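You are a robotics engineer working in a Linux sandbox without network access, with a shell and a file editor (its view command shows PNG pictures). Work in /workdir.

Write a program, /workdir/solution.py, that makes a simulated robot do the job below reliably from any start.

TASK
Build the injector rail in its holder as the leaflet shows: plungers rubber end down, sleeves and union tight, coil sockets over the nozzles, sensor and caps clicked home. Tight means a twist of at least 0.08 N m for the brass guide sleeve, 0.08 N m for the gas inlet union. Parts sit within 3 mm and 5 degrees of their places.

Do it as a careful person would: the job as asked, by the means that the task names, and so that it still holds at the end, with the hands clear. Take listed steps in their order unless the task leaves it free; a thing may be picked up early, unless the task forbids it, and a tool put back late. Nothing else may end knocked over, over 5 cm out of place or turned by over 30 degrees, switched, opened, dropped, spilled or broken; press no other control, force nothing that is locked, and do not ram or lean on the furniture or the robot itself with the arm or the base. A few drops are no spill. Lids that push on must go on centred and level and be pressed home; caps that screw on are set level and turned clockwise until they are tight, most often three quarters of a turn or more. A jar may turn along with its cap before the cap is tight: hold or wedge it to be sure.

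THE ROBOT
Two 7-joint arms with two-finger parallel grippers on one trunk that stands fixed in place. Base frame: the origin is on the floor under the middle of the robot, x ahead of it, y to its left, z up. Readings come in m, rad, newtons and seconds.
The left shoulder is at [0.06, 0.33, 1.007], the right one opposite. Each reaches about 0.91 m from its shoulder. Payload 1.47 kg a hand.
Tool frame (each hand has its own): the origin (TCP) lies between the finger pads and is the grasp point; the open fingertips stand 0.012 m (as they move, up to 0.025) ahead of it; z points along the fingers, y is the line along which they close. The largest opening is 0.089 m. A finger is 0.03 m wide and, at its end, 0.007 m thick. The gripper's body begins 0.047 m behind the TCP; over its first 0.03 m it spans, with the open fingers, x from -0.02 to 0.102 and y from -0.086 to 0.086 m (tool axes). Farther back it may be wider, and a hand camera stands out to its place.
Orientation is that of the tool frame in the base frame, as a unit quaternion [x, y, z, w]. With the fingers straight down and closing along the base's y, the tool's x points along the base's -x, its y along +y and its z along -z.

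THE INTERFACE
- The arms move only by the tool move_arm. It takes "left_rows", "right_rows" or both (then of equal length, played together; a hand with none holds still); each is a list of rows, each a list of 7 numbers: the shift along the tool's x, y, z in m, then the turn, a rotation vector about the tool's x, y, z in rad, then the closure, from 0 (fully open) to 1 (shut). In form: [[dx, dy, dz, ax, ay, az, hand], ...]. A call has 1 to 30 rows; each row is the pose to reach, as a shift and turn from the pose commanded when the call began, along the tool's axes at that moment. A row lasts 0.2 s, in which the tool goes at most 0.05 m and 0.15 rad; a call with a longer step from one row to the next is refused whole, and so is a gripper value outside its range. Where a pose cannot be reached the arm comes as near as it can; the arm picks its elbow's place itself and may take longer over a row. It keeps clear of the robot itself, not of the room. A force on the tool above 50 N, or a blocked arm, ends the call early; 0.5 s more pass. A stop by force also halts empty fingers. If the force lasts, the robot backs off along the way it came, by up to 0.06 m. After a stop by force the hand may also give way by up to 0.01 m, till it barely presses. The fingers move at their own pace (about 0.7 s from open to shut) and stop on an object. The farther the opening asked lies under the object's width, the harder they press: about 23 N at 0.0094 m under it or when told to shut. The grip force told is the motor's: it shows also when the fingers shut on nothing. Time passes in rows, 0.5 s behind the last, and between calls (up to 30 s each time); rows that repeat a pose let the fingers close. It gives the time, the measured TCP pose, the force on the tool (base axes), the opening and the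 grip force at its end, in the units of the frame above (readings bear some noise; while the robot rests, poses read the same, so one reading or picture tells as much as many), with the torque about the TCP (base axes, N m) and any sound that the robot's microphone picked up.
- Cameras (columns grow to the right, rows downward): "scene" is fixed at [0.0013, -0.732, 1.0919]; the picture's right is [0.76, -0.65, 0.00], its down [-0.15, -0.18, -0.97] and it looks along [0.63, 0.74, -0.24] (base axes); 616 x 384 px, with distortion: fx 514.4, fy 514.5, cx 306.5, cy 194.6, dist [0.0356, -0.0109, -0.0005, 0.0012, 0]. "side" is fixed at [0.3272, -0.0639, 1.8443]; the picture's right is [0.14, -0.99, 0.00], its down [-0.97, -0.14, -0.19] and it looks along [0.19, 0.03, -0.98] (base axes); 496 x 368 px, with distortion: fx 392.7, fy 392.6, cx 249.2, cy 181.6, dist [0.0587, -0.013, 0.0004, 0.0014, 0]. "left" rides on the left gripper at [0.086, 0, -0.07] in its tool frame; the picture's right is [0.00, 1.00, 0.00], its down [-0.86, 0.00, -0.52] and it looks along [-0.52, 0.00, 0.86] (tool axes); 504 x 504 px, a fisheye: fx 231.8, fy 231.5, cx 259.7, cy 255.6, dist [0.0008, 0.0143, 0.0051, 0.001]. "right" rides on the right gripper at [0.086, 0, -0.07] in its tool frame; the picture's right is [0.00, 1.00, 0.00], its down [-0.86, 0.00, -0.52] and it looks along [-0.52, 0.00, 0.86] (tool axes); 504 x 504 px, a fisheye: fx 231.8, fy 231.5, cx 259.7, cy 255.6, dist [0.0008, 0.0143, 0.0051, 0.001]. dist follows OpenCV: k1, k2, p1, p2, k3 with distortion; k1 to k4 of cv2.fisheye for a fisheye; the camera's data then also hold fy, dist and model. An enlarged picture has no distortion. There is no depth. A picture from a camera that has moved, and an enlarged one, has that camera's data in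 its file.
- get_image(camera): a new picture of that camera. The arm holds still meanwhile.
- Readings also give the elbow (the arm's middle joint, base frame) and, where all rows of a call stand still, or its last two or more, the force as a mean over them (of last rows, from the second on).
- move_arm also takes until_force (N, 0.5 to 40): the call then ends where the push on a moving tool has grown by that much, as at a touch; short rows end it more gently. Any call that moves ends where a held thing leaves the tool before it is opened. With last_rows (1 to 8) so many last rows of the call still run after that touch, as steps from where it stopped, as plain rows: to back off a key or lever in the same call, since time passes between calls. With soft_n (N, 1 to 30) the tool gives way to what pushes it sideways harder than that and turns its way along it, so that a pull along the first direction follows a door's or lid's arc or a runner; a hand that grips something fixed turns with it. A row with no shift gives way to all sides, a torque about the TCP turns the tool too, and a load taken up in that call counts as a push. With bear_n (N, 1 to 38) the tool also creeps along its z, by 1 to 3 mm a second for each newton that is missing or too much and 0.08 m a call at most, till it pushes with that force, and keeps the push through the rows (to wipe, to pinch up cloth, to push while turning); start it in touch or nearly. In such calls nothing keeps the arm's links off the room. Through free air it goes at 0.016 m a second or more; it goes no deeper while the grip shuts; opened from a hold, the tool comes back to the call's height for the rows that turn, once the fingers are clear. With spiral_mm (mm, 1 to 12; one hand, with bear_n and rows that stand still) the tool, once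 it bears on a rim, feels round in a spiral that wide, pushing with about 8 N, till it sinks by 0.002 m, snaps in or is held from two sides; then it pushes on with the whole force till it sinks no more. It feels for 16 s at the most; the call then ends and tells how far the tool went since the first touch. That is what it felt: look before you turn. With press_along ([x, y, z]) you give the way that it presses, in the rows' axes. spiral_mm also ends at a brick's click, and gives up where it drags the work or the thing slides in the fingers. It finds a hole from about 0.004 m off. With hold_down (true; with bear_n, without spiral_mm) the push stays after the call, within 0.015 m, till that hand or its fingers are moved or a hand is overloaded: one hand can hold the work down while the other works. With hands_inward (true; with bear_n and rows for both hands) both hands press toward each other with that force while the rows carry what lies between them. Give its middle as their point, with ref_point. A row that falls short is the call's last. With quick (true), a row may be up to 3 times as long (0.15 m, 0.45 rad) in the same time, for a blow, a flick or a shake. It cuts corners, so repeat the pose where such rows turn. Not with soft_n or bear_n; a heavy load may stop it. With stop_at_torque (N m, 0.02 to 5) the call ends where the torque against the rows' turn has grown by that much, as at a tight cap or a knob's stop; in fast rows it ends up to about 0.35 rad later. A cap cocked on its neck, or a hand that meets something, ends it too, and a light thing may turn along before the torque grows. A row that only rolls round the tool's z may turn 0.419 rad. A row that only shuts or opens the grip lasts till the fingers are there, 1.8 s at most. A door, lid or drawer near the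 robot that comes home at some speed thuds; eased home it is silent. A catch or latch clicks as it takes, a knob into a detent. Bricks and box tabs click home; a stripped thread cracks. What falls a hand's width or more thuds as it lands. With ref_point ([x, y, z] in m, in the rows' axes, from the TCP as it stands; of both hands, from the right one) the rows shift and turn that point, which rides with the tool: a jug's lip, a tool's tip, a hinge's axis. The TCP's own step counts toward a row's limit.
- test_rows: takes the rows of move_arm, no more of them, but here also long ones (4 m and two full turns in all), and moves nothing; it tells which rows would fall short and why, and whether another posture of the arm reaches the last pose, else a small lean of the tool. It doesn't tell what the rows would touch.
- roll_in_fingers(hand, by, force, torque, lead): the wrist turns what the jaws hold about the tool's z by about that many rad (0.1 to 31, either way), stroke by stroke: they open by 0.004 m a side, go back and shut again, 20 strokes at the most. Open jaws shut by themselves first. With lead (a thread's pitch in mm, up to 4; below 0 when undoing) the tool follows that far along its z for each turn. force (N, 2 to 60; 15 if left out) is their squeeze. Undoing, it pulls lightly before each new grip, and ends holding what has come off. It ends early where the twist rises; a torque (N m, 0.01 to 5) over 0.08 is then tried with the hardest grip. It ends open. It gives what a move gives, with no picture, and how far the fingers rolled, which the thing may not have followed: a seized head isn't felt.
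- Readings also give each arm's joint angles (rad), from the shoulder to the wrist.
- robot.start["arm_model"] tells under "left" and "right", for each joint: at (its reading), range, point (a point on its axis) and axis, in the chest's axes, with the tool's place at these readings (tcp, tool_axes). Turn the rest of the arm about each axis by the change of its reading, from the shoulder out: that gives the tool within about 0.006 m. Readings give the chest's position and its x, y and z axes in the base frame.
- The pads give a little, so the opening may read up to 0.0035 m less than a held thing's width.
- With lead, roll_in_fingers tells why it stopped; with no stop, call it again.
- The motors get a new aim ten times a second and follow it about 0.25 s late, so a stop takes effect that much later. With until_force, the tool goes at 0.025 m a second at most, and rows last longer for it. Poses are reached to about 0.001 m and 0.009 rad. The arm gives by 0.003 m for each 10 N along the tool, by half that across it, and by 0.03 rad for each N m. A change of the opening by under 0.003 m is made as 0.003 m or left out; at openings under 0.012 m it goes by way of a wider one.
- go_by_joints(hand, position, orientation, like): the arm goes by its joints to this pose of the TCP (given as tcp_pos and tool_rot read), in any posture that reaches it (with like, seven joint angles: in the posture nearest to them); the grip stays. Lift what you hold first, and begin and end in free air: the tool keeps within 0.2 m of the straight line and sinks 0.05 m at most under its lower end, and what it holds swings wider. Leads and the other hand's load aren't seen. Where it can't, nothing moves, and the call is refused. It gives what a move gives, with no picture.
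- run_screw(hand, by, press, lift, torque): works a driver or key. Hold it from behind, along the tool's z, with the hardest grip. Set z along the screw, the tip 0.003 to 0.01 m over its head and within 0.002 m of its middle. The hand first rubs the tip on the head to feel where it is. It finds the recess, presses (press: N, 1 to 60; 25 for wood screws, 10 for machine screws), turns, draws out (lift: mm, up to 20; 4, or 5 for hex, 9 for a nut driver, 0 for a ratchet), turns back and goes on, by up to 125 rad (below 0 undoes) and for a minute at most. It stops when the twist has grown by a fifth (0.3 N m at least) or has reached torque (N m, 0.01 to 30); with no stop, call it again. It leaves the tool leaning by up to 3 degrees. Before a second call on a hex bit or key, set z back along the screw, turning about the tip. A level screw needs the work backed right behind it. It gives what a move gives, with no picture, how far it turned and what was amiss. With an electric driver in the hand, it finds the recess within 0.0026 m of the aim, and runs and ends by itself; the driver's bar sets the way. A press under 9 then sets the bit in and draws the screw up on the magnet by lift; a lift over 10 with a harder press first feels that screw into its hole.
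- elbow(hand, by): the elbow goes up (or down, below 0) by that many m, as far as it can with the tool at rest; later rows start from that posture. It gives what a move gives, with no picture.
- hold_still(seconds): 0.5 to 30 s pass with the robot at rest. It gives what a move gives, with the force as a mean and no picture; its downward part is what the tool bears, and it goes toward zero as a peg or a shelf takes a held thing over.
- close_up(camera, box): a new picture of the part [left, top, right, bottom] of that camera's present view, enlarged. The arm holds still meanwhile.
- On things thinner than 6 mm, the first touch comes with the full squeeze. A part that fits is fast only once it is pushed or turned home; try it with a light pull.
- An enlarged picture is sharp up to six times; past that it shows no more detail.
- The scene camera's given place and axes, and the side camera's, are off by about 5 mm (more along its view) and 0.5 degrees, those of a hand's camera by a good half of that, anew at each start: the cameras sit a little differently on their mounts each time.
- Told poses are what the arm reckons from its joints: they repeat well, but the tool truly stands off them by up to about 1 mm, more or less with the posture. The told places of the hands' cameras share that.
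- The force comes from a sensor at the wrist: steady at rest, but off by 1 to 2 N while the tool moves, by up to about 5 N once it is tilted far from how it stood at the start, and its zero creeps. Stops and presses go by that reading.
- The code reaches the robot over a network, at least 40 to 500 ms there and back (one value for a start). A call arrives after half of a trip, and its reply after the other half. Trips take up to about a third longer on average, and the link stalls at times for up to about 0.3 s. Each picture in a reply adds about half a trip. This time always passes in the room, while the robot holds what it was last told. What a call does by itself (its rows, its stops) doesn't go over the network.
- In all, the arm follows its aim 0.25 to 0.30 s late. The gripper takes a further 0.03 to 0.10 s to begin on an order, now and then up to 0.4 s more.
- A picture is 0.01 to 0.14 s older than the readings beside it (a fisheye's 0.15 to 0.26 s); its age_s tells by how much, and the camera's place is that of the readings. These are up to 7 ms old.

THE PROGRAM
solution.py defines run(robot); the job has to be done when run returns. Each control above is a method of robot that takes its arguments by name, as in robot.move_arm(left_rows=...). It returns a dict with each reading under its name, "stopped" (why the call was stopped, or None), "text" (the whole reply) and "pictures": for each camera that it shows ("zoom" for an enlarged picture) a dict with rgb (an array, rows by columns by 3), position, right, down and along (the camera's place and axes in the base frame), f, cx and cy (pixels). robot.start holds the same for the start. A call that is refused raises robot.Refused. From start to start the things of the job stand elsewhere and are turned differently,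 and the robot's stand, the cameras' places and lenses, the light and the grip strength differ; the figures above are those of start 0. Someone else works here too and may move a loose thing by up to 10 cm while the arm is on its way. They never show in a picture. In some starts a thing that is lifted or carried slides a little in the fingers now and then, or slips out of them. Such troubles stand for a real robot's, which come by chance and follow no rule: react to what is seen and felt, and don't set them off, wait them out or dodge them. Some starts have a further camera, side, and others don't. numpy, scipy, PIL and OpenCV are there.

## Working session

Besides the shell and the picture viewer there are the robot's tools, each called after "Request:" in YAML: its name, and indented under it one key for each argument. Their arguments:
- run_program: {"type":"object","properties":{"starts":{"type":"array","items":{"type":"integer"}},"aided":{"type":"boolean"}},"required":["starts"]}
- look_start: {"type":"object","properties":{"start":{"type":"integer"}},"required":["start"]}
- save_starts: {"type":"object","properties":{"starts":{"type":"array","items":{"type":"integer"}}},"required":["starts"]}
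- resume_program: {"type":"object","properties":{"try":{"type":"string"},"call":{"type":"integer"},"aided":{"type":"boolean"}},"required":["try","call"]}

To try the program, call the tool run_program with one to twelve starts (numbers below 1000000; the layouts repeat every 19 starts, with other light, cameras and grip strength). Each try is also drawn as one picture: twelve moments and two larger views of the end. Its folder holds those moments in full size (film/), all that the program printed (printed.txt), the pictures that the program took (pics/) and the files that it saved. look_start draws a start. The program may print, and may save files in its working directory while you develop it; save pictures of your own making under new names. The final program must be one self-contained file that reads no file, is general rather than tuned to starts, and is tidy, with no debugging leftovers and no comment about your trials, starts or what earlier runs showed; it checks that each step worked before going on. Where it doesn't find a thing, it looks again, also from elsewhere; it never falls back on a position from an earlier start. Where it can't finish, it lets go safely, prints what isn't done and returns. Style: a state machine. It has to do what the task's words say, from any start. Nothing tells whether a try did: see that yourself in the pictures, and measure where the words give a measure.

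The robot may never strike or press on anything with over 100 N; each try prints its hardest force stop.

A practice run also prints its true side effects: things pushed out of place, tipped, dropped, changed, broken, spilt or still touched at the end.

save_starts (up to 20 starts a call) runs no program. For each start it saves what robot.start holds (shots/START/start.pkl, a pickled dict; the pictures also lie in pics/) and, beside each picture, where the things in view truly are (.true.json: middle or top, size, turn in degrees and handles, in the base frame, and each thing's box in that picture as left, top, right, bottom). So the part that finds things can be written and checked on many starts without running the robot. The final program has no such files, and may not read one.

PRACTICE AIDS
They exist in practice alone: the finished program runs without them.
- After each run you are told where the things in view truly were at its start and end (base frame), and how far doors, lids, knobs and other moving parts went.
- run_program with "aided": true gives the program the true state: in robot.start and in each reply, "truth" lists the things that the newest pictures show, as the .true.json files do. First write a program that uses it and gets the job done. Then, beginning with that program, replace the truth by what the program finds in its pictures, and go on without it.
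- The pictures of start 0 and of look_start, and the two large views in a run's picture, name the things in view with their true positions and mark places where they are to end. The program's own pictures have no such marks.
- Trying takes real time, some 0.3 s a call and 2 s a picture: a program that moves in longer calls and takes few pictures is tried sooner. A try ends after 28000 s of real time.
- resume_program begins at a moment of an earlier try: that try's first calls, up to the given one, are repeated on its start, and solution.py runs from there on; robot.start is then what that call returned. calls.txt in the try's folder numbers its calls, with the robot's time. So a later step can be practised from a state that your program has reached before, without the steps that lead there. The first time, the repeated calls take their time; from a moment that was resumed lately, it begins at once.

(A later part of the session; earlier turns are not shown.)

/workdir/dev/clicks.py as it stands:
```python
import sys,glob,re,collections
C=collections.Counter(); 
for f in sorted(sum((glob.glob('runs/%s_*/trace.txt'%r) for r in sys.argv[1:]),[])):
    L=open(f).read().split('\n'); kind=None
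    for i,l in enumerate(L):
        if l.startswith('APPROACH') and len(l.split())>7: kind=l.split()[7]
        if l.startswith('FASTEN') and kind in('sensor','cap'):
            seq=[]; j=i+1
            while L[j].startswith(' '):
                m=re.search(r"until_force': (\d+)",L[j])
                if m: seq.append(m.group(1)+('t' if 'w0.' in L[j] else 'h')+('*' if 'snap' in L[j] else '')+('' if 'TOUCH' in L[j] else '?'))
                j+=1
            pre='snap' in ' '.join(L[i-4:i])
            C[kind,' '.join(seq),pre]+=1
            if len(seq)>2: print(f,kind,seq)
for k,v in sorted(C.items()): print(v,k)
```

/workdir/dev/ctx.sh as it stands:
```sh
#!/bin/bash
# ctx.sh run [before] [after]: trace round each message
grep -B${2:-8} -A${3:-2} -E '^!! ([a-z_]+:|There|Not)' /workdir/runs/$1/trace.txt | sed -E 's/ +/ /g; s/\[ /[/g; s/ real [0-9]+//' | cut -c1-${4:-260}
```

```bash
cd /workdir; cat src/b_things.py; python dev/clicks.py 036 040; cat dev/b.sh; cat dev/sub.py
```

```text
# ---------------------------------------------------------------- the things of the job

class Kind:
    """A sort of thing.

    rests: each (tilt, spin) in degrees in which it can rest besides upright.
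    jaws: where it can be gripped, as (closing direction, width, middle); the first is the grip for seating it.
    spare_jaws: the same for a last resort.
    A turned thing looks the same all round its z, and a closing direction of None is any across that.
    """

    def __init__(self, name, count, shape, rests=(), jaws=(), spare_jaws=(), turned=False):
        self.name, self.count, self.shape, self.turned, self.usual_jaws = name, count, shape, turned, len(jaws)
        self.jaws = [(closing, width * MM, np.array(middle) * MM) for closing, width, middle in (*jaws, *spare_jaws)]
        self.rests = []
        for tilt, spin in ((0, 0), *rests):
            axes = turn(EY * np.radians(tilt)) @ turn(UP * np.radians(spin))
            self.rests.append(Pose(-axes @ shape.middle * (1, 1, 0) - UP * (shape.corners @ axes[2]).min(), axes))


class Thing:
    """One thing, where it was last seen."""

    def __init__(self, kind, pose):
        self.kind, self.shape, self.pose = kind, kind.shape, pose

    @property
    def middle(self):
        return self.pose.to_world(self.shape.middle)

    @property
    def corners(self):
        return self.pose.to_world(self.shape.corners)

    @property
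    def bottom(self):
        return self.corners[:, 2].min()

    @property
    def top(self):
        return self.corners[:, 2].max()

    @property
    def tilt(self):
        return angle_between(self.pose.axis, UP)

    @property
    def nearest_rest(self):
        """The way of resting that it is nearest to."""
        rests = self.kind.rests
        if self.kind.turned:
            spin = Pose(R=turn(UP * (np.pi - heading(self.pose.R[2]))))
            rests = [Pose(R=turn(EY * angle_between(rest.axis, UP))) @ spin for rest in rests]
        return max(rests, key=lambda rest: rest.R[2] @ self.pose.R[2])

    @property
    def settling(self):
        """The turn that takes it into its nearest rest."""
        return shortest_turn(self.pose.R @ self.nearest_rest.R[2], UP)

    @property
    def askew(self):
        """Whether it leans on something instead of resting freely."""
        return np.linalg.norm(turn_vector(self.settling)) > np.radians(2.5)

    def settled(self):
        """The thing as it will rest when it is let go on the bench."""
        tipped = Thing(self.kind, self.pose.turned(self.settling, min(self.corners, key=lambda corner: corner[2])))
        return Thing(self.kind, tipped.pose.shifted(-UP * tipped.bottom))


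def wall(x0, x1, inner, outer):
    """A wall of the holder, chamfered on its inner side."""
    return prism(x0, x1, [(inner, 8), (outer, 8), (outer, 22), (inner + 2 * np.sign(inner), 22), (inner, 20)])


def round_jaws(width, heights, length):
    """Grips across a turned part at these heights, and the one from end to end."""
    return [*((None, width, (0, 0, height)) for height in heights), (UP, length, (0, 0, length / 2))]


STATIONS = (-63, -21, 21, 63)
SENSOR_PORT, UNION_PORT = -104.5, 104.5
RAIL_HEIGHT, HOLDER_FLOOR, BLOCK_HEIGHT, BLOCK_HOLE_FLOOR = 30, 8, 22, 10
BLOCK_HOLES = (-72, -36, 0, 36, 72)
# The corners of the bent plate round a coil, as (y, z) on its outside and on its inside.
YOKE = np.array([[(-13, 0), (-13, 1.5)], [(15.7, 0), (15, 1.5)], [(15.7, 31), (15, 29.5)], [(-13, 31), (-13, 29.5)]])

LEAFLET = Kind("leaflet", 1, Shape(spacing=8, steel=[prism(-212, 212, [(0, 0), (190, 0), (147, 265)])]))
HOLDER = Kind("holder", 1, Shape(
    spacing=2.5,
    black=[box(-150, 150, -31.2, 31.2, 0, HOLDER_FLOOR), wall(-121, 121, 17.4, 25),
           wall(-121, -90.7, -17.4, -25), wall(90.7, 121, -17.4, -25),
           *(wall(-25, 25, 120.7, 129.6).moved((0, 0, 0), UP * side * np.pi / 2) for side in (-1, 1))],
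    steel=[*lathe((7.8, 8), (7.8, 9.5), x=-140.6), *lathe((7.8, 8), (7.8, 9.5), x=140.6)]))
BLOCK = Kind("block", 1, Shape(
    [(7, x, BLOCK_HEIGHT, 1) for x in BLOCK_HOLES], 2.5, wood=[box(-90, 90, -26, 26, 0, BLOCK_HEIGHT)]))
RAIL = Kind("rail", 1, Shape(
    [(6.4, SENSOR_PORT, RAIL_HEIGHT, 1), (8.2, UNION_PORT, RAIL_HEIGHT, 1),
     *((9.6, x, RAIL_HEIGHT, 1) for x in STATIONS)], 2,
    steel=[box(-120, 120, -17, 17, 0, RAIL_HEIGHT)],
    brass=[solid.moved((x, -17, 10.5), EX * np.pi / 2) for x in STATIONS
           for solid in lathe((5, 0), (5, 4), (3, 4), (3, 19), corners=12)]),
    [(90, -90)], [(EY, 34, (0, 0, 24.5)), (UP, 30, (0, -14, 15))])
PLUNGER = Kind("plunger", 4, Shape(
    spacing=1.2, black=lathe((5, 0), (5.5, 0.5), (5.5, 1.5)), steel=lathe((6, 1.5), (6, 35), (5.1, 36))),
    [(90, 0), (180, 0)], round_jaws(12, (30, 26, 18, 8), 36), turned=True)
SLEEVE = Kind("sleeve", 4, Shape(
    [(6.6, 0, 0, -1)],
    brass=[*lathe((8.2, 0), (9, 0.8), (9, 6)), hexagon(22, 6, 14),
           *lathe((8, 14), (8, 44), (7, 45), (5, 45), (5, 51), (4, 52))]),
    [(95.6, 30)], round_jaws(16, (37, 33, 28, 41), 52), [(None, 24.3, (0, 0, 10))], turned=True)
SENSOR = Kind("sensor", 1, Shape(
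    brass=lathe((5.2, 0), (6, 0.8), (6, 10)), blue=lathe((10, 10), (10, 22.7), (8.7, 24), (7, 24), (7, 34.5))),
    [(90, 0)], round_jaws(20, (21, 18, 24.5), 34.5), [(None, 14, (0, 0, 31)), (None, 12, (0, 0, 3.5))], turned=True)
UNION = Kind("union", 1, Shape(
    [(4, 0, 43, 1)],
    steel=[*lathe((7.1, 0), (7.9, 0.8), (7.9, 7)), hexagon(21, 7, 17), *lathe((6, 17), (6, 23.8)),
           *(barb for z in (23.8, 30.2, 36.6) for barb in lathe((6.8, z), (5.8, z + 6.4)))]),
    [(97, 30)], round_jaws(13.5, (28, 33, 37), 43), [(None, 23.2, (0, 0, 12))], turned=True)
COIL = Kind("coil", 4, Shape(
    [(8.2, 0, 31, 1), (8.2, 0, 0, -1)],
    brass=[prism(-12, 12, YOKE[side:side + 2].reshape(4, 2)) for side in range(3)],
    red=[box(-14, 14, -15, 15, 1.5, 29.5, 2.5)], black=[box(-7.9, 7.9, -27, -14.8, 17.5, 27.1)]),
    [(90, 0), (90, 180), (90, -90), (54.5, 90), (180, 0)],
    [(EX, 28, (0, 0, 26.5)), (EY, 42.7, (0, -5.65, 23)), (EX, 28, (0, 0, 7)),
     *((UP, 31, (x, y, 15.5)) for x, y in ((8, 0), (-8, 0), (0, -9)))])
CAP = Kind("cap", 4, Shape([(5.2, 0, 0, -1)], 1.2, black=lathe((9.9, 0), (9.9, 10.5), (8.4, 12))),
           [(90, 0), (180, 0)], round_jaws(19.8, (9.5, 3), 12), turned=True)
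SMALL_PARTS = (COIL, SENSOR, SLEEVE, UNION, CAP, PLUNGER)
KINDS = (LEAFLET, HOLDER, BLOCK, RAIL, *SMALL_PARTS)


@dataclass
class Step:
    """A step of the leaflet, in mm: its places along the rail and the height of a part's foot when it is home,
    when it first meets what it goes into, and when it is in but not yet fastened."""
    kind: Kind
    places: tuple
    home: float
    entry: float
    loose: float
    fastening: str = None


STEPS = (
    Step(RAIL, (0,), 0, 14, 0),
    Step(PLUNGER, STATIONS, 14, 30, 14),
    Step(SLEEVE, STATIONS, 25, 50, 29, "screw"),
    Step(SENSOR, (SENSOR_PORT,), 20, 30, 22, "click"),
    Step(UNION, (UNION_PORT,), 23, 30, 28, "screw"),
    Step(COIL, STATIONS, 39, 77, 39),
    Step(CAP, STATIONS, 70, 77, 71, "click"))


class Seat:
    """The place of one part in the finished rail. depth and slack are its entry and its loose height over home;
    play is how far beside its place a part in it may seem to be, and room is how far the fingers can open there."""

    def __init__(self, step, place, scene):
        self.kind, self.fastening, self.scene = step.kind, step.fastening, scene
        self.offset = Pose(np.array([place, 0, step.home]) * MM)
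        self.depth, self.slack = (step.entry - step.home) * MM, (step.loose - step.home) * MM
        self.name = step.kind.name + (f" {'ABCD'[step.places.index(place)]}" if len(step.places) > 1 else "")
        self.play = (4 if step.kind is RAIL else 2.2) * MM
        self.room = (4 if step.kind is COIL else 7) * MM
        self.part = None

    @property
    def pose(self):
        if self.kind is RAIL:
            return self.scene.all(HOLDER)[0].pose.shifted(UP * HOLDER_FLOOR * MM)
        return self.scene.all(RAIL)[0].pose @ self.offset

    @property
    def covered(self):
        """Whether a later part is home over this seat."""
        return any(seat.part and seat.offset.p[0] == self.offset.p[0] and seat.offset.p[2] > self.offset.p[2]
                   for seat in self.scene.seats)

    def pose_for(self, thing, height=0.0):
        """The pose of a part at a height over home; a turned one keeps its spin."""
        home = self.pose
        axes = shortest_turn(thing.pose.axis, home.axis) @ thing.pose.R if self.kind.turned else home.R
        return Pose(home.p + home.axis * height, axes)

    def misses(self, thing):
        """How far a part is beside its seat, how high over it, and by what angle it is turned from it."""
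        miss = self.pose_for(thing).inverse() @ thing.pose
        return np.linalg.norm(miss.p[:2]), miss.p[2], np.linalg.norm(turn_vector(miss.R))

    def take(self, part):
        """Counts a part as home. The rail stays where it was measured; the others are centred on their places."""
        self.part, home = part, self.pose
        axes = shortest_turn(part.pose.axis, home.axis) @ part.pose.R
        part.pose = Pose((*part.pose.p[:2], home.p[2]) if self.kind is RAIL else home.p, axes)

    def holds(self, thing):
        """Whether a part is in this seat at all, home or not."""
        aside, height, _ = self.misses(thing)
        return thing.kind is self.kind and aside < self.play and height < self.depth and thing.tilt < np.radians(6)


# ---------------------------------------------------------------- the gripper's shape

WRIST = Shape(steel=lathe((35, -55), (55, -25), (55, 25), (35, 55), corners=8))


def finger_tip(opening):
    """How far ahead of the TCP the fingertips stand."""
    return np.sqrt(0.055 ** 2 - (opening / 2 - 0.009) ** 2) - 0.0297


@lru_cache(maxsize=None)
def _hand_shapes(opening):
    half, tip = opening / 2, finger_tip(opening * MM) / MM
    root, knee, knee_depth = tip - 42, 54.5 + 0.8 * half, tip - 62 - 0.36 * half
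    pad = [(-16, root), (16, root), (16, tip - 2), (14, tip), (-14, tip), (-16, tip - 2)]
    rib = [(half + y, z) for y, z in ((6, root), (13.5, root), (13.5, tip - 12), (11, tip - 9.5), (6, tip - 9.5))]
    finger = [Solid(*([(x, y, z) for x, z in pad] for y in (half, half + 6.8))), prism(-8, 8, rib),
              prism(-16, 16, [(half + 2, root), (half + 14, root), (half + 15, root - 8), (24, -77), (9, -77)]),
              prism(-8, 8, [(half + 14, root), (knee, knee_depth), (knee, knee_depth - 8), (45, -95), (20, -77)])]
    palm = Solid(*(grid(across, (-along, along), [z])
                   for across, along, z in (((-20, 24), 45, -47), ((-25, 30), 52, -55), ((-37, 37), 53, -125))))
    front = finger + [solid.moved((0, 0, 0), UP * np.pi) for solid in finger] + [palm]
    rear = [*lathe((50, -300), (50, -120), corners=8), box(-56.5, -30, -17, 17, -121, -82),
            box(70, 112, -17, 17, -102, -60), box(20, 80, -10, 10, -130, -80)]
    return Shape(black=front), Shape(black=front + rear)


def finger_shape(opening):
    """What the hand camera sees of its gripper, in the tool frame."""
    return _hand_shapes(round(opening / MM * 2) / 2)[0]


def hand_shape(opening):
    """The whole gripper with its camera, in the tool frame."""
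    return _hand_shapes(round(opening / MM * 2) / 2)[1]
runs/036_start76/trace.txt sensor ['15h', '22h', '15t', '24t', '33t?']
runs/036_start76/trace.txt sensor ['15h', '22h', '15t*']
runs/036_start80/trace.txt sensor ['15h', '22h', '15t*']
runs/040_start113/trace.txt cap ['15h', '22h?', '28h?', '18t*']
runs/040_start115/trace.txt sensor ['15h', '22h', '28h*?']
runs/040_start121/trace.txt sensor ['15h', '22h', '28h*?']
runs/040_start122/trace.txt sensor ['15h', '22h', '28h*?']
63 ('cap', '', True)
3 ('cap', '15h 22h*', False)
1 ('cap', '15h 22h? 28h? 18t*', False)
29 ('cap', '15h*', False)
1 ('sensor', '15h 22h 15t 24t 33t?', False)
2 ('sensor', '15h 22h 15t*', False)
3 ('sensor', '15h 22h 28h*?', False)
16 ('sensor', '15h 22h*', False)
3 ('sensor', '15h*', False)
#!/bin/bash
# b.sh [resume pickle] [stop expr] [most setbacks]
cd /workdir; echo "RESUME='$1'; DEV_MOST=${3:-8}
def STOP(job): return ${2:-False}" > /tmp/opts.py; dev/build.sh /tmp/opts.py dev/trace.py $4
def sub(f,a,b):
    f='/workdir/src/'+[x for x in __import__('os').listdir('/workdir/src') if x.startswith(f)][0] if len(f)==1 else f
    s=open(f).read(); assert s.count(a)==1,(f,a,s.count(a)); open(f,'w').write(s.replace(a,b))
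```

```bash
cd /workdir; ls runs/040_start113 | head -30; grep -n "ck597\|597" runs/040_start113/trace.txt | head; sed -n 590,612p runs/040_start113/calls.txt | cut -c1-260; cat dev/clicks.py; cat dev/trace.py
```

```text
0065_approach_rail_0.jpg
0067_grasp_rail_1.jpg
0078_align_rail_2.jpg
0078_align_rail_3.jpg
0081_align_rail_4.jpg
0081_align_rail_5.jpg
0083_insert_rail_6.jpg
0085_insert_rail_7.jpg
0089_verify_rail_8.jpg
0089_verify_rail_9.jpg
0095_approach_plunger_10.jpg
0097_grasp_plunger_11.jpg
0102_align_plunger_12.jpg
0104_align_plunger_13.jpg
0106_insert_plunger_14.jpg
0108_insert_plunger_15.jpg
0111_verify_plunger_16.jpg
0114_approach_plunger_17.jpg
0116_grasp_plunger_18.jpg
0121_align_plunger_19.jpg
0123_align_plunger_20.jpg
0125_insert_plunger_21.jpg
0128_verify_plunger_22.jpg
0131_approach_plunger_23.jpg
0133_grasp_plunger_24.jpg
0138_align_plunger_25.jpg
0140_align_plunger_26.jpg
0142_insert_plunger_27.jpg
0144_insert_plunger_28.jpg
0147_verify_plunger_29.jpg
165:PUT_DOWN call 245 t 597 real 527
201:GRASP call 287 t 740 real 597
461:INSERT call 597 t 1416 real 995
590 1406.9 s close_up
591 1408.3 s move_arm
592 1410.1 s move_arm
593 1410.5 s test_rows
594 1413.3 s move_arm
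595 1413.6 s close_up
596 1415.6 s move_arm
597 1415.8 s close_up
598 1417.7 s move_arm
599 1418.0 s close_up
600 1423.5 s move_arm
601 1423.8 s close_up
602 1426.5 s move_arm
603 1429.9 s move_arm
604 1432.8 s move_arm
605 1434.8 s move_arm
606 1436.4 s move_arm
607 1437.6 s move_arm
608 1439.0 s move_arm
609 1442.0 s move_arm
610 1443.4 s move_arm
611 1444.6 s move_arm
612 1446.0 s move_arm
import sys,glob,re,collections
C=collections.Counter(); 
for f in sorted(sum((glob.glob('runs/%s_*/trace.txt'%r) for r in sys.argv[1:]),[])):
    L=open(f).read().split('\n'); kind=None
    for i,l in enumerate(L):
        if l.startswith('APPROACH') and len(l.split())>7: kind=l.split()[7]
        if l.startswith('FASTEN') and kind in('sensor','cap'):
            seq=[]; j=i+1
            while L[j].startswith(' '):
                m=re.search(r"until_force': (\d+)",L[j])
                if m: seq.append(m.group(1)+('t' if 'w0.' in L[j] else 'h')+('*' if 'snap' in L[j] else '')+('' if 'TOUCH' in L[j] else '?'))
                j+=1
            pre='snap' in ' '.join(L[i-4:i])
            C[kind,' '.join(seq),pre]+=1
            if len(seq)>2: print(f,kind,seq)
for k,v in sorted(C.items()): print(v,k)
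LOG=open('trace.txt','a'); NSHOT=[0]; JOB=[None]; LAST=[]
def log(*a): print(*a,file=LOG,flush=True)
def show(p): return '%s %s'%(p.p/MM,np.degrees(turn_vector(p.R)))
_fit=fit_edges
def fit_edges(thing,views,*a,**k):
    r=_fit(thing,views,*a,**k); LAST.append(r); return r
def shot(views,things,name):
    for v in views[:3]:
        cv2.imwrite('%04d_%s_%s.jpg'%(JOB[0].robot.n,name,NSHOT[0]),cv2.cvtColor(draw(v,things),cv2.COLOR_RGB2BGR),[1,85]); NSHOT[0]+=1
_measure=Hand.measure
def measure(s,thing,views,*a,**k):
    LAST.clear(); old=Thing(thing.kind,thing.pose); r=_measure(s,thing,views,*a,**k); best=max(LAST,key=lambda x:x[1])
    log('    measure',thing.kind.name,'load' if thing is s.load else '','share %.2f'%best[1],'n',len(LAST),'first %.2f'%LAST[0][1],'d',(thing.middle-old.middle)@s.pose.R/MM,np.degrees(turn_vector(thing.pose.R@old.pose.R.T))@s.pose.R)
    shot(views,[best[0]],JOB[0].state.name.lower()+'_'+thing.kind.name); return r
Hand.measure=measure
_work=Hand.measure_work
def measure_work(s,views):
    LAST.clear(); H=s.scene.all(HOLDER)[0]; old=H.pose; r=_work(s,views); log('    work share %.2f'%LAST[0][1],show(old.inverse()@H.pose))
    if not r: shot(views,s.scene.built() or [H],'workfail')
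    return r
Hand.measure_work=measure_work
_call=Hand.call
def call(s,control,**a):
    try: return _call(s,control,**a)
    finally:
        r=s.readings; j=JOB[0]; t=said(r).split('] ',1)[-1] if 'joints allow' in said(r) else said(r)
        t=re.sub(r'stopped in row \d+ \(\w+ hand\): the force on the tool changed.*tool got','TOUCH',re.sub(r'\w+ joints allow.*?\]','',t))
        seat=j.transfer.seat if j.transfer else None
        if len(t.strip())>16 or 'TOUCH' in t or 'heard' in t or j.state in(State.INSERT,State.FASTEN):
            log('    ',j.robot.n,control,{k:v for k,v in a.items() if not k.endswith('rows') and k!='hand'},t[:260],'w%.1f'%(s.width/MM),s.reading('wrist_force'),show(seat.pose_for(s.load).inverse()@s.load.pose) if seat and s.load else '')
Hand.call=call
_search=Scene.search
def search(s,views,kinds,*a,**k):
    n=len(s.things); d=_search(s,views,kinds,*a,**k)
    if JOB[0] and JOB[0].state is State.SEARCH: log('    found',[(t.kind.name,t.middle,round(np.degrees(t.tilt))) for t in s.things[n:]],'doubts',d[:2] if s.missing() else ''); shot(views,s.things[n:],'search')
    return d
_anyhow=Scene.finds_anyhow
def anyhow(s,kind,views):
    r=_anyhow(s,kind,views)
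    if r: b=max(r,key=lambda f:f[0]); log('    anyhow %.2f'%b[0],b[1].middle,round(np.degrees(b[1].tilt)))
    return r
Scene.finds_anyhow=anyhow
_onrail=Scene.finds_on_rail
def onrail(s,kind,views):
    r=_onrail(s,kind,views)
    if r: b=max(r,key=lambda f:f[0]); log('    onrail %.2f'%b[0],b[1].middle,round(np.degrees(b[1].tilt)))
    return r
Scene.finds_on_rail=onrail
Scene.search=search
_forget=Scene.forget_moved
def forget(s,views):
    old=list(s.things); _forget(s,views)
    if len(old)>len(s.things): log('    forgot',[(t.kind.name,t.middle) for t in old if t not in s.things])
Scene.forget_moved=forget
_can=Arm.can_follow
def can(s,c):
    r=s.robot.test_rows(**s.rows(c))['text']
    if 'every row' not in r: log('    test_rows',len(c),r[:150],s.reading('joint angles'))
    return 'every row' in r
Arm.can_follow=can
import re,builtins
def print(*a,**k):
    e=__import__('sys').exc_info()[1]
    if e is not None and not isinstance(e,Setback): builtins.print('EXC',__import__('traceback').format_exc()[-900:],file=LOG,flush=True)
    builtins.print(*a,**k)
    if 'file' not in k: builtins.print('!!',*a,file=LOG,flush=True)
def run(robot):
    t0=time.time()
    if 'arm_model' in robot.start and robot.start['time']==0 or not RESUME: job=Job(Counting(robot))
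    else:
        job=undump(RESUME,Counting(robot,int(RESUME.split('ck')[-1][:-4]))); job.hands[0].readings.update(robot.start)
    JOB[0]=job
    if 'HACK' in globals(): HACK(job)
    while job.state is not State.DONE:
        if job.state in(State.PLAN,State.SEARCH,State.ALIGN,State.INSERT,State.RECOVER): dump(job,'ck%d.pkl'%job.robot.n)
        tr=job.transfer
        log(job.state.name,'call',job.robot.n,'t %.0f real %.0f'%(job.hand.readings['time'],time.time()-t0),*([tr.thing.kind.name,tr.thing.middle,'tilt %.0f'%np.degrees(tr.thing.tilt),tr.grip.hand.hand,'jaws',tr.grip.jaws,'lean %.0f'%np.degrees(tr.grip.lean)+(' skew %.1f'%tr.grip.skew if tr.grip.skew else ''),'open %.1f'%(tr.grip.opening/MM),'->',tr.seat.name if tr.seat else tr.goal.p] if job.state is State.APPROACH else []))
        job.advance()
        if job.setbacks>DEV_MOST or STOP(job): print('dev stop'); break
    print('real %.0f s, cpu %.0f s'%(time.time()-t0,time.process_time()))
```

```bash
cd /workdir; sed -n 452,500p runs/040_start113/trace.txt | cut -c1-330; ls runs/040_start113 | grep -E "^0(59|60|61)"
```

```text
APPROACH call 585 t 1400 real 984 cap [ 0.55 -0.04  0.01] tilt 0 left jaws 0 lean 0 open 33.8 -> cap B
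    measure cap  share 0.89 n 1 first 0.89 d [-0.38 -0.38 -0.05] [-0.    0.    0.15]
GRASP call 588 t 1403 real 986
    measure cap  share 0.81 n 1 first 0.81 d [-0.18  0.16 -0.23] [ 0.   -0.   -0.51]
ALIGN call 592 t 1410 real 990
    measure cap load share 0.80 n 1 first 0.80 d [-0.52  0.21  0.31] [ 0.02 -0.63  0.01]
    work share 0.85 [-0.16 -0.67  0.07] [-0. -0.  0.]
    measure cap load share 0.83 n 1 first 0.83 d [-0.05  0.13  0.42] [ 0.02 -0.15  0.01]
    work share 0.82 [ 0.06  0.02 -0.14] [-0. -0.  0.]
INSERT call 597 t 1416 real 995
     598 move_arm {'until_force': 5} TOUCH w20.0 [-0.3  0.7  0.2] [ 0.27 -0.19  5.22] [ 0.12 -0.3   0.  ]
    measure cap load share 0.83 n 1 first 0.83 d [ 0.13 -0.05 -0.5 ] [-0.01  0.03  0.  ]
     600 move_arm {'bear_n': 8, 'spiral_mm': 3.5} the left tool went since the first touch: [-0.0001, 0.0003, -0.0052] stopped in row 3 (left hand): it sank and bears again, or is held from two sides; the commanded pose is now the measured one w20.0 [0.2 0.2 0.8] [ 0.71 -0.3   1.12] [-0.08 -0.51  0.  ]
    measure cap load share 0.78 n 9 first 0.58 d [ 0.57 -0.16 -0.73] [ -0.09 -19.03  -0.02]
FASTEN call 601 t 1424 real 1006
     602 move_arm {'until_force': 15} TOUCH w19.6 [-2.1  0.9  1.1] [-0.27  0.44  1.88] [10.07 15.68 -0.  ]
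     603 move_arm {'until_force': 22}  w19.6 [-7.5  4.  20.9] [ 3.43 -0.27 -2.13] [ 9.7  14.83 -0.  ]
     604 move_arm {'until_force': 28} stops so far: 1, the hardest at 52 N stopped in row 11 (left hand): the force on the tool passed its limit at 52 N (the readings are from after the stop); the commanded pose is now the measured one w19.6 [-4.6  1.5  3.4] [ 3.76 -0.49 -2.22] [ 9.39 15.4  -0.  ]
     605 move_arm {} stops so far: 1, the hardest at 52 N w26.6 [0.2 0.2 0.2] 
     606 move_arm {} stops so far: 1, the hardest at 52 N w26.6 [0.  0.2 0.2] 
     607 move_arm {} stops so far: 1, the hardest at 52 N w0.0 [0.1 0.3 0.3] 
     608 move_arm {} stops so far: 1, the hardest at 52 N w0.0 [0.1 0.3 0.2] 
     609 move_arm {'until_force': 18} heard: snap stops so far: 1, the hardest at 52 N TOUCH w0.0 [-0.1  0.4  0.7] 
     610 move_arm {} stops so far: 1, the hardest at 52 N w0.0 [0.2 0.3 0.1] 
     611 move_arm {} stops so far: 1, the hardest at 52 N w26.6 [0.3 0.4 0.1] 
     612 move_arm {} stops so far: 1, the hardest at 52 N w26.6 [0.1 0.3 0.1] 
VERIFY call 612 t 1446 real 1025
    work share 0.80 [-0.23  0.13 -0.82] [-0.   -0.    0.06]
    measure cap  share 0.88 n 1 first 0.88 d [-0.57 -0.14  0.92] [ 0.   -0.13 -0.7 ]
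PLAN call 613 t 1446 real 1026
APPROACH call 613 t 1446 real 1026 cap [ 0.48 -0.11  0.01] tilt 0 left jaws 0 lean 0 open 33.8 -> cap C
     615 move_arm {} stops so far: 1, the hardest at 52 N w34.0 [0.1 0.3 0.1] 
    measure cap  share 0.89 n 1 first 0.89 d [-0.32  0.02 -0.21] [-0.   -0.01 -0.89]
GRASP call 616 t 1450 real 1029
     617 move_arm {'until_force': 6} stops so far: 1, the hardest at 52 N w34.0 [0.1 0.3 0.2] 
    measure cap  share 0.82 n 1 first 0.82 d [-0.03 -0.33 -0.12] [-0.   -0.01  1.78]
     619 move_arm {} stops so far: 1, the hardest at 52 N w20.0 [0.2 0.3 0.2] 
     620 move_arm {} stops so far: 1, the hardest at 52 N w20.0 [0.  0.2 0. ] [-153.35 -139.18  -43.63] [-0.01 -0.08  0.  ]
ALIGN call 620 t 1457 real 1032
     622 move_arm {} stops so far: 1, the hardest at 52 N w20.0 [0.2 0.4 0.1] [ 0.06  0.2  22.91] [-0.01 -0.08  0.  ]
    measure cap load share 0.78 n 1 first 0.78 d [-0.55  0.26 -0.02] [ 0.02 -0.64  0.  ]
    work share 0.83 [ 0.12 -0.11  0.61] [ 0.   -0.   -0.01]
     624 move_arm {} stops so far: 1, the hardest at 52 N w20.0 [0.3 0.2 0.2] [-0.59  0.33 11.81] [-0.01  0.08 -0.  ]
    measure cap load share 0.79 n 1 first 0.79 d [-0.14 -0.12  0.5 ] [-0.02 -0.29  0.  ]
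    work share 0.80 [-0.15  0.21  0.05] [-0.   -0.   -0.04]
INSERT call 625 t 1463 real 1037
     626 move_arm {'until_force': 5} stops so far: 1, the hardest at 52 N TOUCH w20.0 [0.1 0.3 0.1] [-0.42 -0.21  4.66] [0.15 0.45 0.  ]
    measure cap load share 0.83 n 1 first 0.83 d [ 0.34 -0.06 -0.56] [ 0.01 -0.7  -0.  ]
     628 move_arm {'bear_n': 8, 'spiral_mm': 3.5} the left tool went since the first touch: [-0.0012, 0.0002, -0.0061] stops so far: 1, the hardest at 52 N w19.6 [2.6 3.4 7.9] [-0.42 -0.27 -0.79] [ 0.74  0.16 -0.  ]
0590_grasp_cap_164.jpg
0595_align_cap_165.jpg
0597_align_cap_166.jpg
0599_insert_cap_167.jpg
0601_insert_cap_168.jpg
0613_verify_cap_169.jpg
0616_approach_cap_170.jpg
0618_grasp_cap_171.jpg
```

```bash
cd /workdir; python -c "
import cv2,numpy as np
d='runs/040_start113/'
ims=[cv2.resize(cv2.imread(d+f),(500,500)) for f in ['0597_align_cap_166.jpg','0599_insert_cap_167.jpg','0601_insert_cap_168.jpg','0613_verify_cap_169.jpg']]
cv2.imwrite('pics/t.png',np.hstack(ims))"; grep -n "spiral" runs/040_*/trace.txt runs/036_*/trace.txt | wc -l; grep -h -A1 "spiral" runs/040_*/trace.txt runs/036_*/trace.txt | grep "measure cap" | awk '{print $0}' | sed 's/.*\] \[/[/' | tr '\n' ' '
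```

```text
191
[ 0.   -0.36  0.  ] [-0.01 -4.32 -0.  ] [ 0.01 -0.59  0.  ] [ 0.01 -0.46 -0.  ] [-0.02 -0.66  0.  ] [ -0.09 -19.03  -0.02] [-0.   -7.88 -0.  ] [-0.02 -0.31  0.  ] [-0.05  0.12 -0.  ] [ 0.03 -0.04  0.01] [-0.07  0.12 -0.  ] [-0.05 -0.31  0.  ] [-0.03 -4.27  0.  ] [-0.02 -0.09 -0.01] [ 0.02 -0.49  0.  ] [-0.01 -0.17  0.01] [ 0.03 -2.99  0.01] [ 0.03 -0.11  0.01] [-0.   -0.11 -0.  ] [-0.05  0.93  0.  ] [ 0.05 -0.38  0.01] [-0.02 -0.41  0.01] [-0.02  0.02 -0.  ] [ 0.03 -0.68 -0.  ] [-0.06 -0.18 -0.  ] [ 0.02 -0.31  0.  ] [-0.09 -7.14 -0.02] [-0.01 -0.13 -0.  ] [ 0.04 -4.46  0.02] [ 0.03 -0.02 -0.01] [-0.06  0.03 -0.  ] [ 0.02  0.53 -0.  ] [-0.01 -0.23 -0.01] [-0.03 -0.7  -0.  ] [ 0.04 -0.4   0.  ] [-0.02  0.13 -0.01] [-0.02 -0.06  0.01] [-0.04  0.14  0.  ] [0.04 0.16 0.01] [-0.03 -0.36  0.01] [-0.09 -6.65 -0.01] [-0.05 -5.69 -0.02] [ 0.   -0.02  0.01] [ 0.04  0.04 -0.  ] [-0.01  0.01 -0.  ] [ 0.05 -0.11 -0.  ] [-0.01 -0.06  0.  ] [ 0.03 -1.39  0.01] [-0.03 -0.91  0.  ] [ 0.02 -0.65  0.01] [ 0.05 -1.12 -0.  ] [-0.    1.11 -0.  ] [ 0.02 -0.07 -0.01] [ 0.   -0.48 -0.01] [ 0.   -7.21  0.01] [ 0.03 -0.27  0.01] [-0.02  0.07 -0.  ] [ 0.01 -0.45 -0.  ] [-0.03 -0.16 -0.  ] [ 0.03  2.2  -0.  ] [-0.01 -2.78 -0.01] [ 0.05 -1.    0.  ] [-0.08 -5.24 -0.01] [-0.03 -0.55  0.  ] [ 0.01 -1.24 -0.01] [ 0.05 -0.48  0.  ] [0.   0.21 0.  ] [-0.03 -0.33  0.  ] [-0.04 -0.05 -0.  ] [-0.08  0.14 -0.  ] [ 0.02 -0.09 -0.  ] [-0.01 -7.32 -0.01] [ 0.01 -0.4   0.  ] [-0.   -3.81  0.  ] [-0.   -1.28 -0.  ] [-0.03  2.89  0.  ] [-0.12 -1.12 -0.03] [-0.06 -4.14 -0.02] [-0.07 -0.17 -0.  ] [-0.03 -0.1  -0.01] [ 0.02 -0.23 -0.  ] [-0.04 -6.12 -0.01] [ 0.06 -1.41  0.01] [-0.03 -0.38 -0.  ] 
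```

View /workdir/pics/t.png

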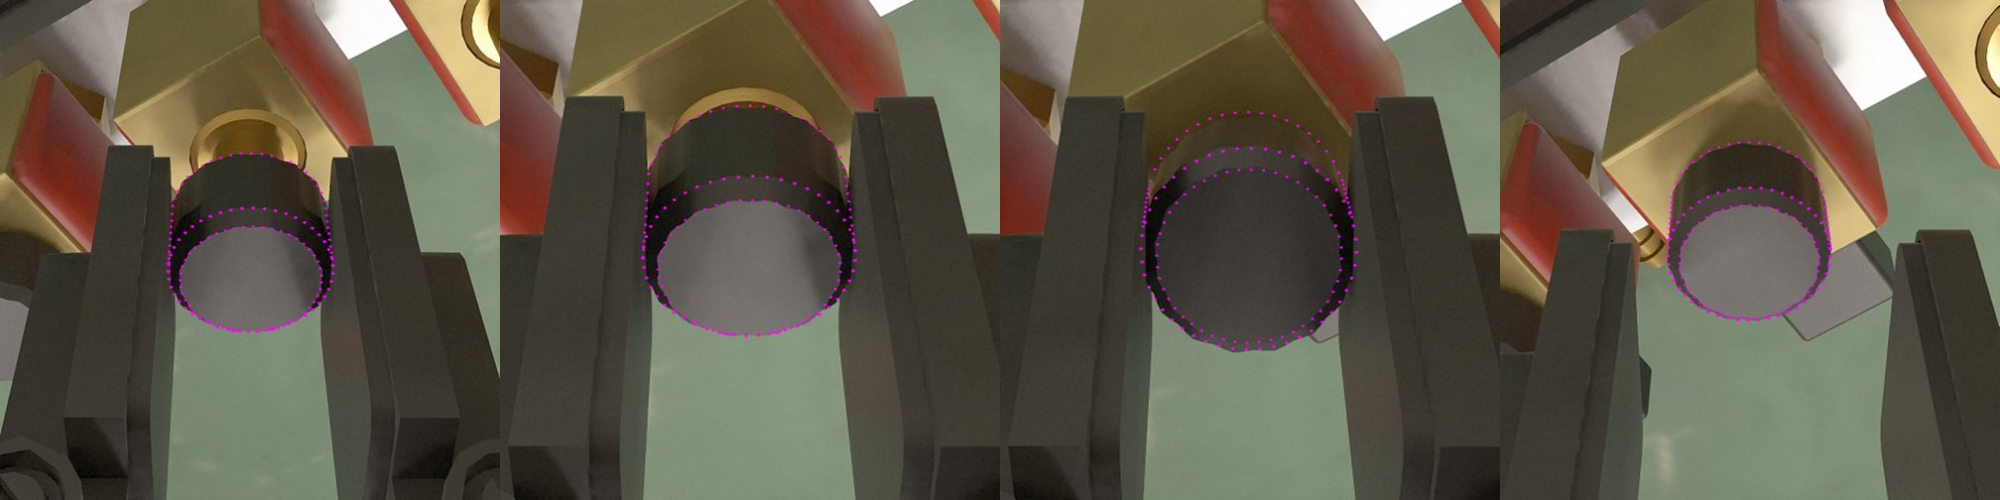

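```bash
cd /workdir; for s in 115 121 122; do f=runs/040_start$s/trace.txt; n=$(grep -n "until_force': 28" $f | head -1 | cut -d: -f1); sed -n "$((n-8)),$((n+6))p" $f | cut -c1-250; echo; done
```

```text
    measure sensor load share 0.83 n 1 first 0.83 d [0.35 0.16 0.2 ] [ 0.01  0.22 -0.  ]
    work share 0.73 [ 0.04  0.1  -0.15] [-0.   -0.    0.02]
INSERT call 410 t 1165 real 760
     411 move_arm {'until_force': 5} TOUCH w19.5 [0.7 0.  0.1] [ 0.05 -0.36  1.12] [-0.03 -0.13 -0.  ]
    measure sensor load share 0.81 n 1 first 0.81 d [ 0.06 -0.1  -0.25] [-0.04 -0.23 -0.  ]
FASTEN call 412 t 1168 real 762
     413 move_arm {'until_force': 15} TOUCH w19.5 [ 0.3 -0.3  0.5] [ 0.06 -0.42  1.37] [0.   0.14 0.  ]
     414 move_arm {'until_force': 22} TOUCH w19.5 [ 0.5 -0.6  0.6] [-0.19 -0.73  1.27] [-0.15  0.2  -0.  ]
     415 move_arm {'until_force': 28} heard: snap w19.5 [-10.5  -8.5  22.7] [-0.12 -0.65 -3.03] [-0.15  0.2  -0.  ]
     416 move_arm {}  w26.4 [ 0.7 -0.1 -0.5] 
     417 move_arm {}  w26.4 [ 0.6 -0.3 -0.7] 
VERIFY call 417 t 1182 real 772
    work share 0.76 [ 0.   -0.05 -0.1 ] [ 0.    0.   -0.03]
    measure sensor  share 0.77 n 1 first 0.77 d [-0.13  0.39  0.39] [ 0.1  -0.35 -3.45]
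PLAN call 418 t 1182 real 773

    measure sensor load share 0.80 n 1 first 0.80 d [ 0.17 -0.07  0.19] [-0.05  0.13 -0.  ]
    work share 0.77 [-0.09 -0.36 -0.21] [ 0.01  0.03 -0.08]
INSERT call 357 t 823 real 617
     358 move_arm {'until_force': 5} TOUCH w20.1 [-0.4 -0.3  0.6] [-0.1  -0.43  1.05] [-0.31  0.18  0.  ]
    measure sensor load share 0.79 n 1 first 0.79 d [-0.25  0.17 -0.42] [ 0.02 -0.18  0.  ]
FASTEN call 359 t 825 real 620
     360 move_arm {'until_force': 15} TOUCH w20.1 [-0.8  0.1  0.7] [-0.23 -0.87  1.47] [-0.27  0.2  -0.  ]
     361 move_arm {'until_force': 22} TOUCH w20.1 [-1.  -0.2  0.8] [-0.32 -0.98  1.37] [-0.28  0.36 -0.  ]
     362 move_arm {'until_force': 28} heard: snap w20.1 [-13.5   4.9  24.3] [-0.94 -0.75 -4.53] [-0.2   0.29  0.  ]
     363 move_arm {}  w26.2 [-0.4 -0.5  0.1] 
     364 move_arm {}  w26.2 [-0.1 -0.4  0.1] 
VERIFY call 364 t 836 real 626
    work share 0.75 [0.07 0.33 0.27] [ 0.    0.02 -0.11]
    measure sensor  share 0.78 n 1 first 0.78 d [0.11 0.46 0.07] [ 0.03  0.22 -0.89]
PLAN call 365 t 836 real 627

    measure sensor load share 0.85 n 1 first 0.85 d [-0.01 -0.09 -0.3 ] [0.02 0.2  0.  ]
    work share 0.77 [-0.01  0.03  0.18] [-0.    0.   -0.01]
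INSERT call 459 t 1084 real 793
     460 move_arm {'until_force': 5} TOUCH w19.7 [-0.2  0.2 -0.3] [-0.59 -0.42  1.09] [-0.19 -0.1   0.  ]
    measure sensor load share 0.81 n 1 first 0.81 d [ 0.26 -0.1   0.12] [-0.   -0.05 -0.  ]
FASTEN call 461 t 1087 real 795
     462 move_arm {'until_force': 15} TOUCH w19.7 [-0.2  0.  -0.1] [-0.52 -0.    0.97] [-0.2  -0.06 -0.  ]
     463 move_arm {'until_force': 22} TOUCH w19.7 [-0.5  0.2  0.6] [-0.61  0.04  0.97] [-0.2  -0.06 -0.  ]
     464 move_arm {'until_force': 28} heard: snap w19.7 [-9.5  8.1 21.6] [-1.28 -0.06 -4.83] [-0.01  0.25 -0.  ]
     465 move_arm {}  w26.4 [-0.2 -0.1 -0.6] 
     466 move_arm {}  w26.4 [-0.2 -0.1 -0.6] 
VERIFY call 466 t 1098 real 803
    work share 0.80 [-0.05 -0.05  0.02] [ 0.    0.   -0.02]
    measure sensor  share 0.75 n 1 first 0.75 d [-0.38  0.38  0.07] [-0.13 -0.28  0.7 ]
PLAN call 467 t 1098 real 804
```

```bash
cd /workdir; dev/ctx.sh 040_start122 14 6 230 | head -90; echo ======; dev/ctx.sh 040_start116 14 6 230 | head -60
```

```text
 measure plunger load share 0.82 n 1 first 0.82 d [-0.88 -0.25 -3.11] [-0.13 -1.5 -0.01]
FASTEN call 103 t 191
 104 move_arm {} w18.8 [0.1 -0.4 -0.3] 
 105 move_arm {} w18.8 [-0.2 -0.2 -0.4] 
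VERIFY call 105 t 194
 work share 0.83 [-0.79 -0.27 -0.21] [-0. -0. 0.09]
 measure plunger share 0.79 n 1 first 0.79 d [0.53 -0.29 -0.04] [-0.17 0.1 -0.41]
PLAN call 106 t 194
APPROACH call 106 t 194 plunger [0.67 0.18 0.03] tilt 0 left jaws 0 lean 0 open 26.0 -> plunger A
 measure plunger share 0.82 n 1 first 0.82 d [-0.55 0.51 0.08] [-0. 0.01 1.47]
GRASP call 111 t 204
 measure plunger share 0.83 n 1 first 0.83 d [-0.41 0.16 -0.05] [-0.02 -0. 0.8 ]
ALIGN call 115 t 210
 117 move_arm {} stopped in row 8 (left hand): the held thing left the tool; the commanded pose is now the measured one w0.0 [0.1 0.6 -0.1] 
!! align: a plunger slipped out of the fingers
RECOVER call 117 t 213
SEARCH call 119 t 216
 anyhow 0.46 [0.63 0.13 0.01] 88
 onrail 0.07 [0.63 -0.13 0.04] 85
 found [('plunger', array([0.63, 0.13, 0.01]), 90)] doubts 
PLAN call 127 t 226
--
 560 move_arm {'until_force': 5} TOUCH w28.1 [0.8 -0.1 0.2] [-0.23 -0.21 -0.51] [0.09 -0.14 0.06]
 measure coil load share 0.85 n 1 first 0.85 d [-0.49 -0.16 0.54] [0.07 -0.45 -0.05]
FASTEN call 561 t 1338
 562 move_arm {} w31.9 [0.6 2.6 0.1] 
 563 move_arm {} w32.5 [1. 0. -0.2] 
VERIFY call 563 t 1341
 work share 0.81 [-0.28 -0.11 -0.15] [0.01 -0. -0.03]
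 measure coil share 0.89 n 1 first 0.89 d [-0.42 -0.44 1.06] [-0.15 -0.02 -0.05]
PLAN call 564 t 1341
APPROACH call 564 t 1341 coil [0.75 -0.03 0.01] tilt 0 right jaws 0 lean 25 open 42.0 -> [0.5 -0.06 0. ]
 measure coil share 0.86 n 1 first 0.86 d [0.26 -1.17 -0.49] [-0.03 0. 0.07]
GRASP call 567 t 1346
 measure coil share 0.86 n 1 first 0.86 d [0.18 -0.43 -0.11] [0.01 -0. -0.04]
 571 move_arm {} stopped in row 5 (right hand): the held thing left the tool; the commanded pose is now the measured one w0.0 [0.7 0.5 -0.2] 
!! grasp: a coil slipped out of the fingers
RECOVER call 571 t 1352
SEARCH call 573 t 1357
 found [('coil', array([0.75, -0.03, 0.01]), 0)] doubts 
PLAN call 582 t 1371
APPROACH call 582 t 1371 coil [0.75 -0.03 0.01] tilt 0 right jaws 0 lean 25 open 42.0 -> [0.5 -0.06 0. ]
 measure coil share 0.86 n 1 first 0.86 d [0.34 -0.97 -0.21] [-0.09 -0. 0.2 ]
GRASP call 585 t 1377
 measure coil share 0.87 n 1 first 0.87 d [0.23 -0.14 -0.06] [-0.03 -0. 0.05]
PUT_DOWN call 589 t 1384
 591 move_arm {} stopped in row 4 (right hand): the held thing left the tool; the commanded pose is now the measured one w0.0 [1. 0.7 -0.5] 
!! put_down: a coil slipped out of the fingers
RECOVER call 591 t 1385
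SEARCH call 593 t 1388
 found [('coil', array([0.72, -0.04, 0.01]), 90)] doubts 
PLAN call 602 t 1402
APPROACH call 602 t 1402 coil [0.72 -0.04 0.01] tilt 90 right jaws 1 lean 10 open 56.7 -> [0.51 -0.07 0.01]
 measure coil share 0.85 n 1 first 0.85 d [-1.1 -0.43 -0.22] [0. 0.03 -0.04]
--
 work share 0.73 [-0.26 -0.22 0.15] [-0. -0. -0.01]
INSERT call 699 t 1555
 700 move_arm {'until_force': 5} TOUCH w20.0 [1.3 -0.1 1.1] [0.44 -0.3 0.79] [-0.08 0.1 -0. ]
 measure cap load share 0.86 n 1 first 0.86 d [-0.12 -0.02 0.03] [-0.01 -0.27 -0. ]
FASTEN call 701 t 1558
 702 move_arm {'until_force': 15} heard: snap TOUCH w20.0 [0.1 -0.5 0.6] [0.19 -0.83 -0.45] [-0.31 -0.04 -0. ]
 703 move_arm {} w26.7 [1.6 0.3 0.6] 
 704 move_arm {} w26.7 [1.3 0.2 0.2] 
VERIFY call 704 t 1563
 work share 0.73 [-0.14 -0.21 0.35] [-0. -0.01 0.02]
 measure cap share 0.79 n 1 first 0.79 d [-0.21 -0.22 0.07] [-0.02 -0.07 1.07]
PLAN call 705 t 1563
APPROACH call 705 t 1563 cap [0.74 0.09 0.01] tilt 0 right jaws 0 lean -35 open 33.8 -> [0.48 -0.02 0. ]
 measure cap share 0.03 n 1 first 0.03 d [0. 0. 0.] [0. 0. 0.]
!! approach: a cap is not where it was
RECOVER call 708 t 1568
SEARCH call 710 t 1573
 anyhow 0.40 [0.65 0.09 0.01] 12
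 found [('cap', array([0.65, 0.09, 0.01]), 12)] doubts 
PLAN call 720 t 1592
APPROACH call 720 t 1592 cap [0.65 0.09 0.01] tilt 12 right jaws 0 lean 70 open 33.8 -> [0.52 0.04 0. ]
 measure cap share 0.44 n 1 first 0.44 d [0. 0. 0.] [0. 0. 0.]
!! approach: a cap is not where it was
RECOVER call 723 t 1602
SEARCH call 725 t 1607
 found [('cap', array([0.65, 0.09, 0. ]), 0)] doubts 
PLAN call 738 t 1631
APPROACH call 738 t 1631 cap [0.65 0.09 0. ] tilt 0 left jaws 0 lean 0 open 33.8 -> cap A
 measure cap share 0.70 n 1 first 0.70 d [-1.08 1.83 0.15] [0.01 -0. 1.14]
======
 measure sleeve load share 0.86 n 1 first 0.86 d [-0.14 -0.31 0.33] [0.07 -0.02 -0.02]
FASTEN call 188 t 269
 189 roll_in_fingers {'by': 25.0, 'torque': 0.13, 'lead': 1.5} fingers rolled: 18.483 strokes: 8 stopped: the twist at the wrist rose to the torque asked for w24.8 [-0.6 0.2 0. ] 
 190 move_arm {} w24.8 [-0.5 0.2 0. ] 
 191 move_arm {} w24.8 [-0.5 0.3 -0.1] 
VERIFY call 191 t 347
 work share 0.89 [0.61 0.04 -0.44] [-0. 0. -0.04]
 measure sleeve share 0.87 n 1 first 0.87 d [-0.16 0.43 0.51] [-0.04 0.19 0.25]
PLAN call 192 t 347
APPROACH call 192 t 347 sleeve [0.4 -0.19 0.01] tilt 96 right jaws 0 lean -40 open 30.0 -> [0.46 0.02 0. ]
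 measure sleeve share 0.82 n 1 first 0.82 d [0.53 0.54 -1.04] [0.15 -0.01 0.17]
GRASP call 195 t 351
 measure sleeve share 0.83 n 1 first 0.83 d [0.33 0.12 0.08] [0.08 0. 0.09]
 199 move_arm {} stopped in row 4 (right hand): the held thing left the tool; the commanded pose is now the measured one w0.0 [-0.6 1. -0.7] 
!! grasp: a sleeve slipped out of the fingers
RECOVER call 199 t 356
SEARCH call 201 t 361
 anyhow 0.50 [0.4 -0.19 0.01] 94
 found [('sleeve', array([0.4 , -0.19, 0.01]), 96)] doubts 
PLAN call 210 t 374
APPROACH call 210 t 374 sleeve [0.4 -0.19 0.01] tilt 96 right jaws 0 lean -40 open 30.0 -> [0.46 0.02 0. ]
--
 measure sleeve share 0.76 n 1 first 0.76 d [0.55 -0.51 -0.52] [0.17 0. 0.2 ]
GRASP call 297 t 632
 measure sleeve share 0.80 n 1 first 0.80 d [0.24 0.12 0.4 ] [0.06 0. 0.07]
PUT_DOWN call 301 t 638
 measure sleeve load share 0.84 n 1 first 0.84 d [0.21 0.11 0.05] [0.03 0.03 0.04]
 305 move_arm {'until_force': 4} TOUCH w16.1 [-0.7 -0.4 1.7] 
 measure sleeve share 0.78 n 1 first 0.78 d [-0.31 -0.17 -0.21] [0.09 0.01 -0.06]
PLAN call 308 t 649
APPROACH call 308 t 649 sleeve [0.46 0.1 0.02] tilt 0 left jaws 0 lean 0 open 30.0 -> sleeve A
 measure sleeve share 0.83 n 1 first 0.83 d [0.08 -0.02 0.16] [0.04 0.01 0.22]
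GRASP call 316 t 666
 measure sleeve share 0.82 n 1 first 0.82 d [0.03 0.16 0.25] [0.03 0. 0. ]
ALIGN call 320 t 671
 322 move_arm {} stopped in row 7 (left hand): the held thing left the tool; the commanded pose is now the measured one w0.0 [0.2 -0.7 -0.6] 
!! align: a sleeve slipped out of the fingers
RECOVER call 322 t 673
SEARCH call 324 t 676
 anyhow 0.51 [0.53 0.1 0.01] 82
 found [('sleeve', array([0.53, 0.1 , 0.01]), 82)] doubts 
PLAN call 336 t 696
APPROACH call 336 t 696 sleeve [0.53 0.1 0.01] tilt 82 left jaws 5 lean 0 open 38.3 -> [0.45 0.12 0.01]
--
 work share 0.83 [-0.17 -0.43 -0.71] [-0.01 -0.01 -0.13]
 measure coil load share 0.86 n 1 first 0.86 d [-0.08 0.16 0.1 ] [0. 0.42 0. ]
 work share 0.83 [-0.14 -0.16 -0.31] [-0. -0. -0.04]
INSERT call 519 t 1136
 520 move_arm {'until_force': 5} TOUCH w28.1 [0. -0.8 -0.9] [-0. -0.16 27.64] [-0.16 0.02 0.06]
 measure coil load share 0.83 n 1 first 0.83 d [0.06 0.44 -0.13] [-0. -0.43 0.02]
 522 move_arm {'bear_n': 8, 'spiral_mm': 3.5} the left tool went since the first touch: [-0.0016, 0.0009, 0.0002] w28.1 [2.4 -8.6 7.8] [0.22 -1.43 -0.55] [-0.01 -0.44 -0.08]
 measure coil load share 0.82 n 1 first 0.82 d [0.26 -0.32 0.19] [-0.06 0.09 -0.09]
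FASTEN call 523 t 1158
 524 move_arm {} w31.9 [-0.3 -3. 0. ] 
 525 move_arm {} w34.0 [0.9 -8.3 -3.8] 
VERIFY call 525 t 1160
 work share 0.64 [-0.07 -0.64 1.02] [0.02 0.01 0.07]
 measure coil share 0.85 n 2 first 0.34 d [-1.74 -0.32 -7.01] [-2.07 0.75 0.08]
!! verify: the coil B is not home
RECOVER call 526 t 1160
```

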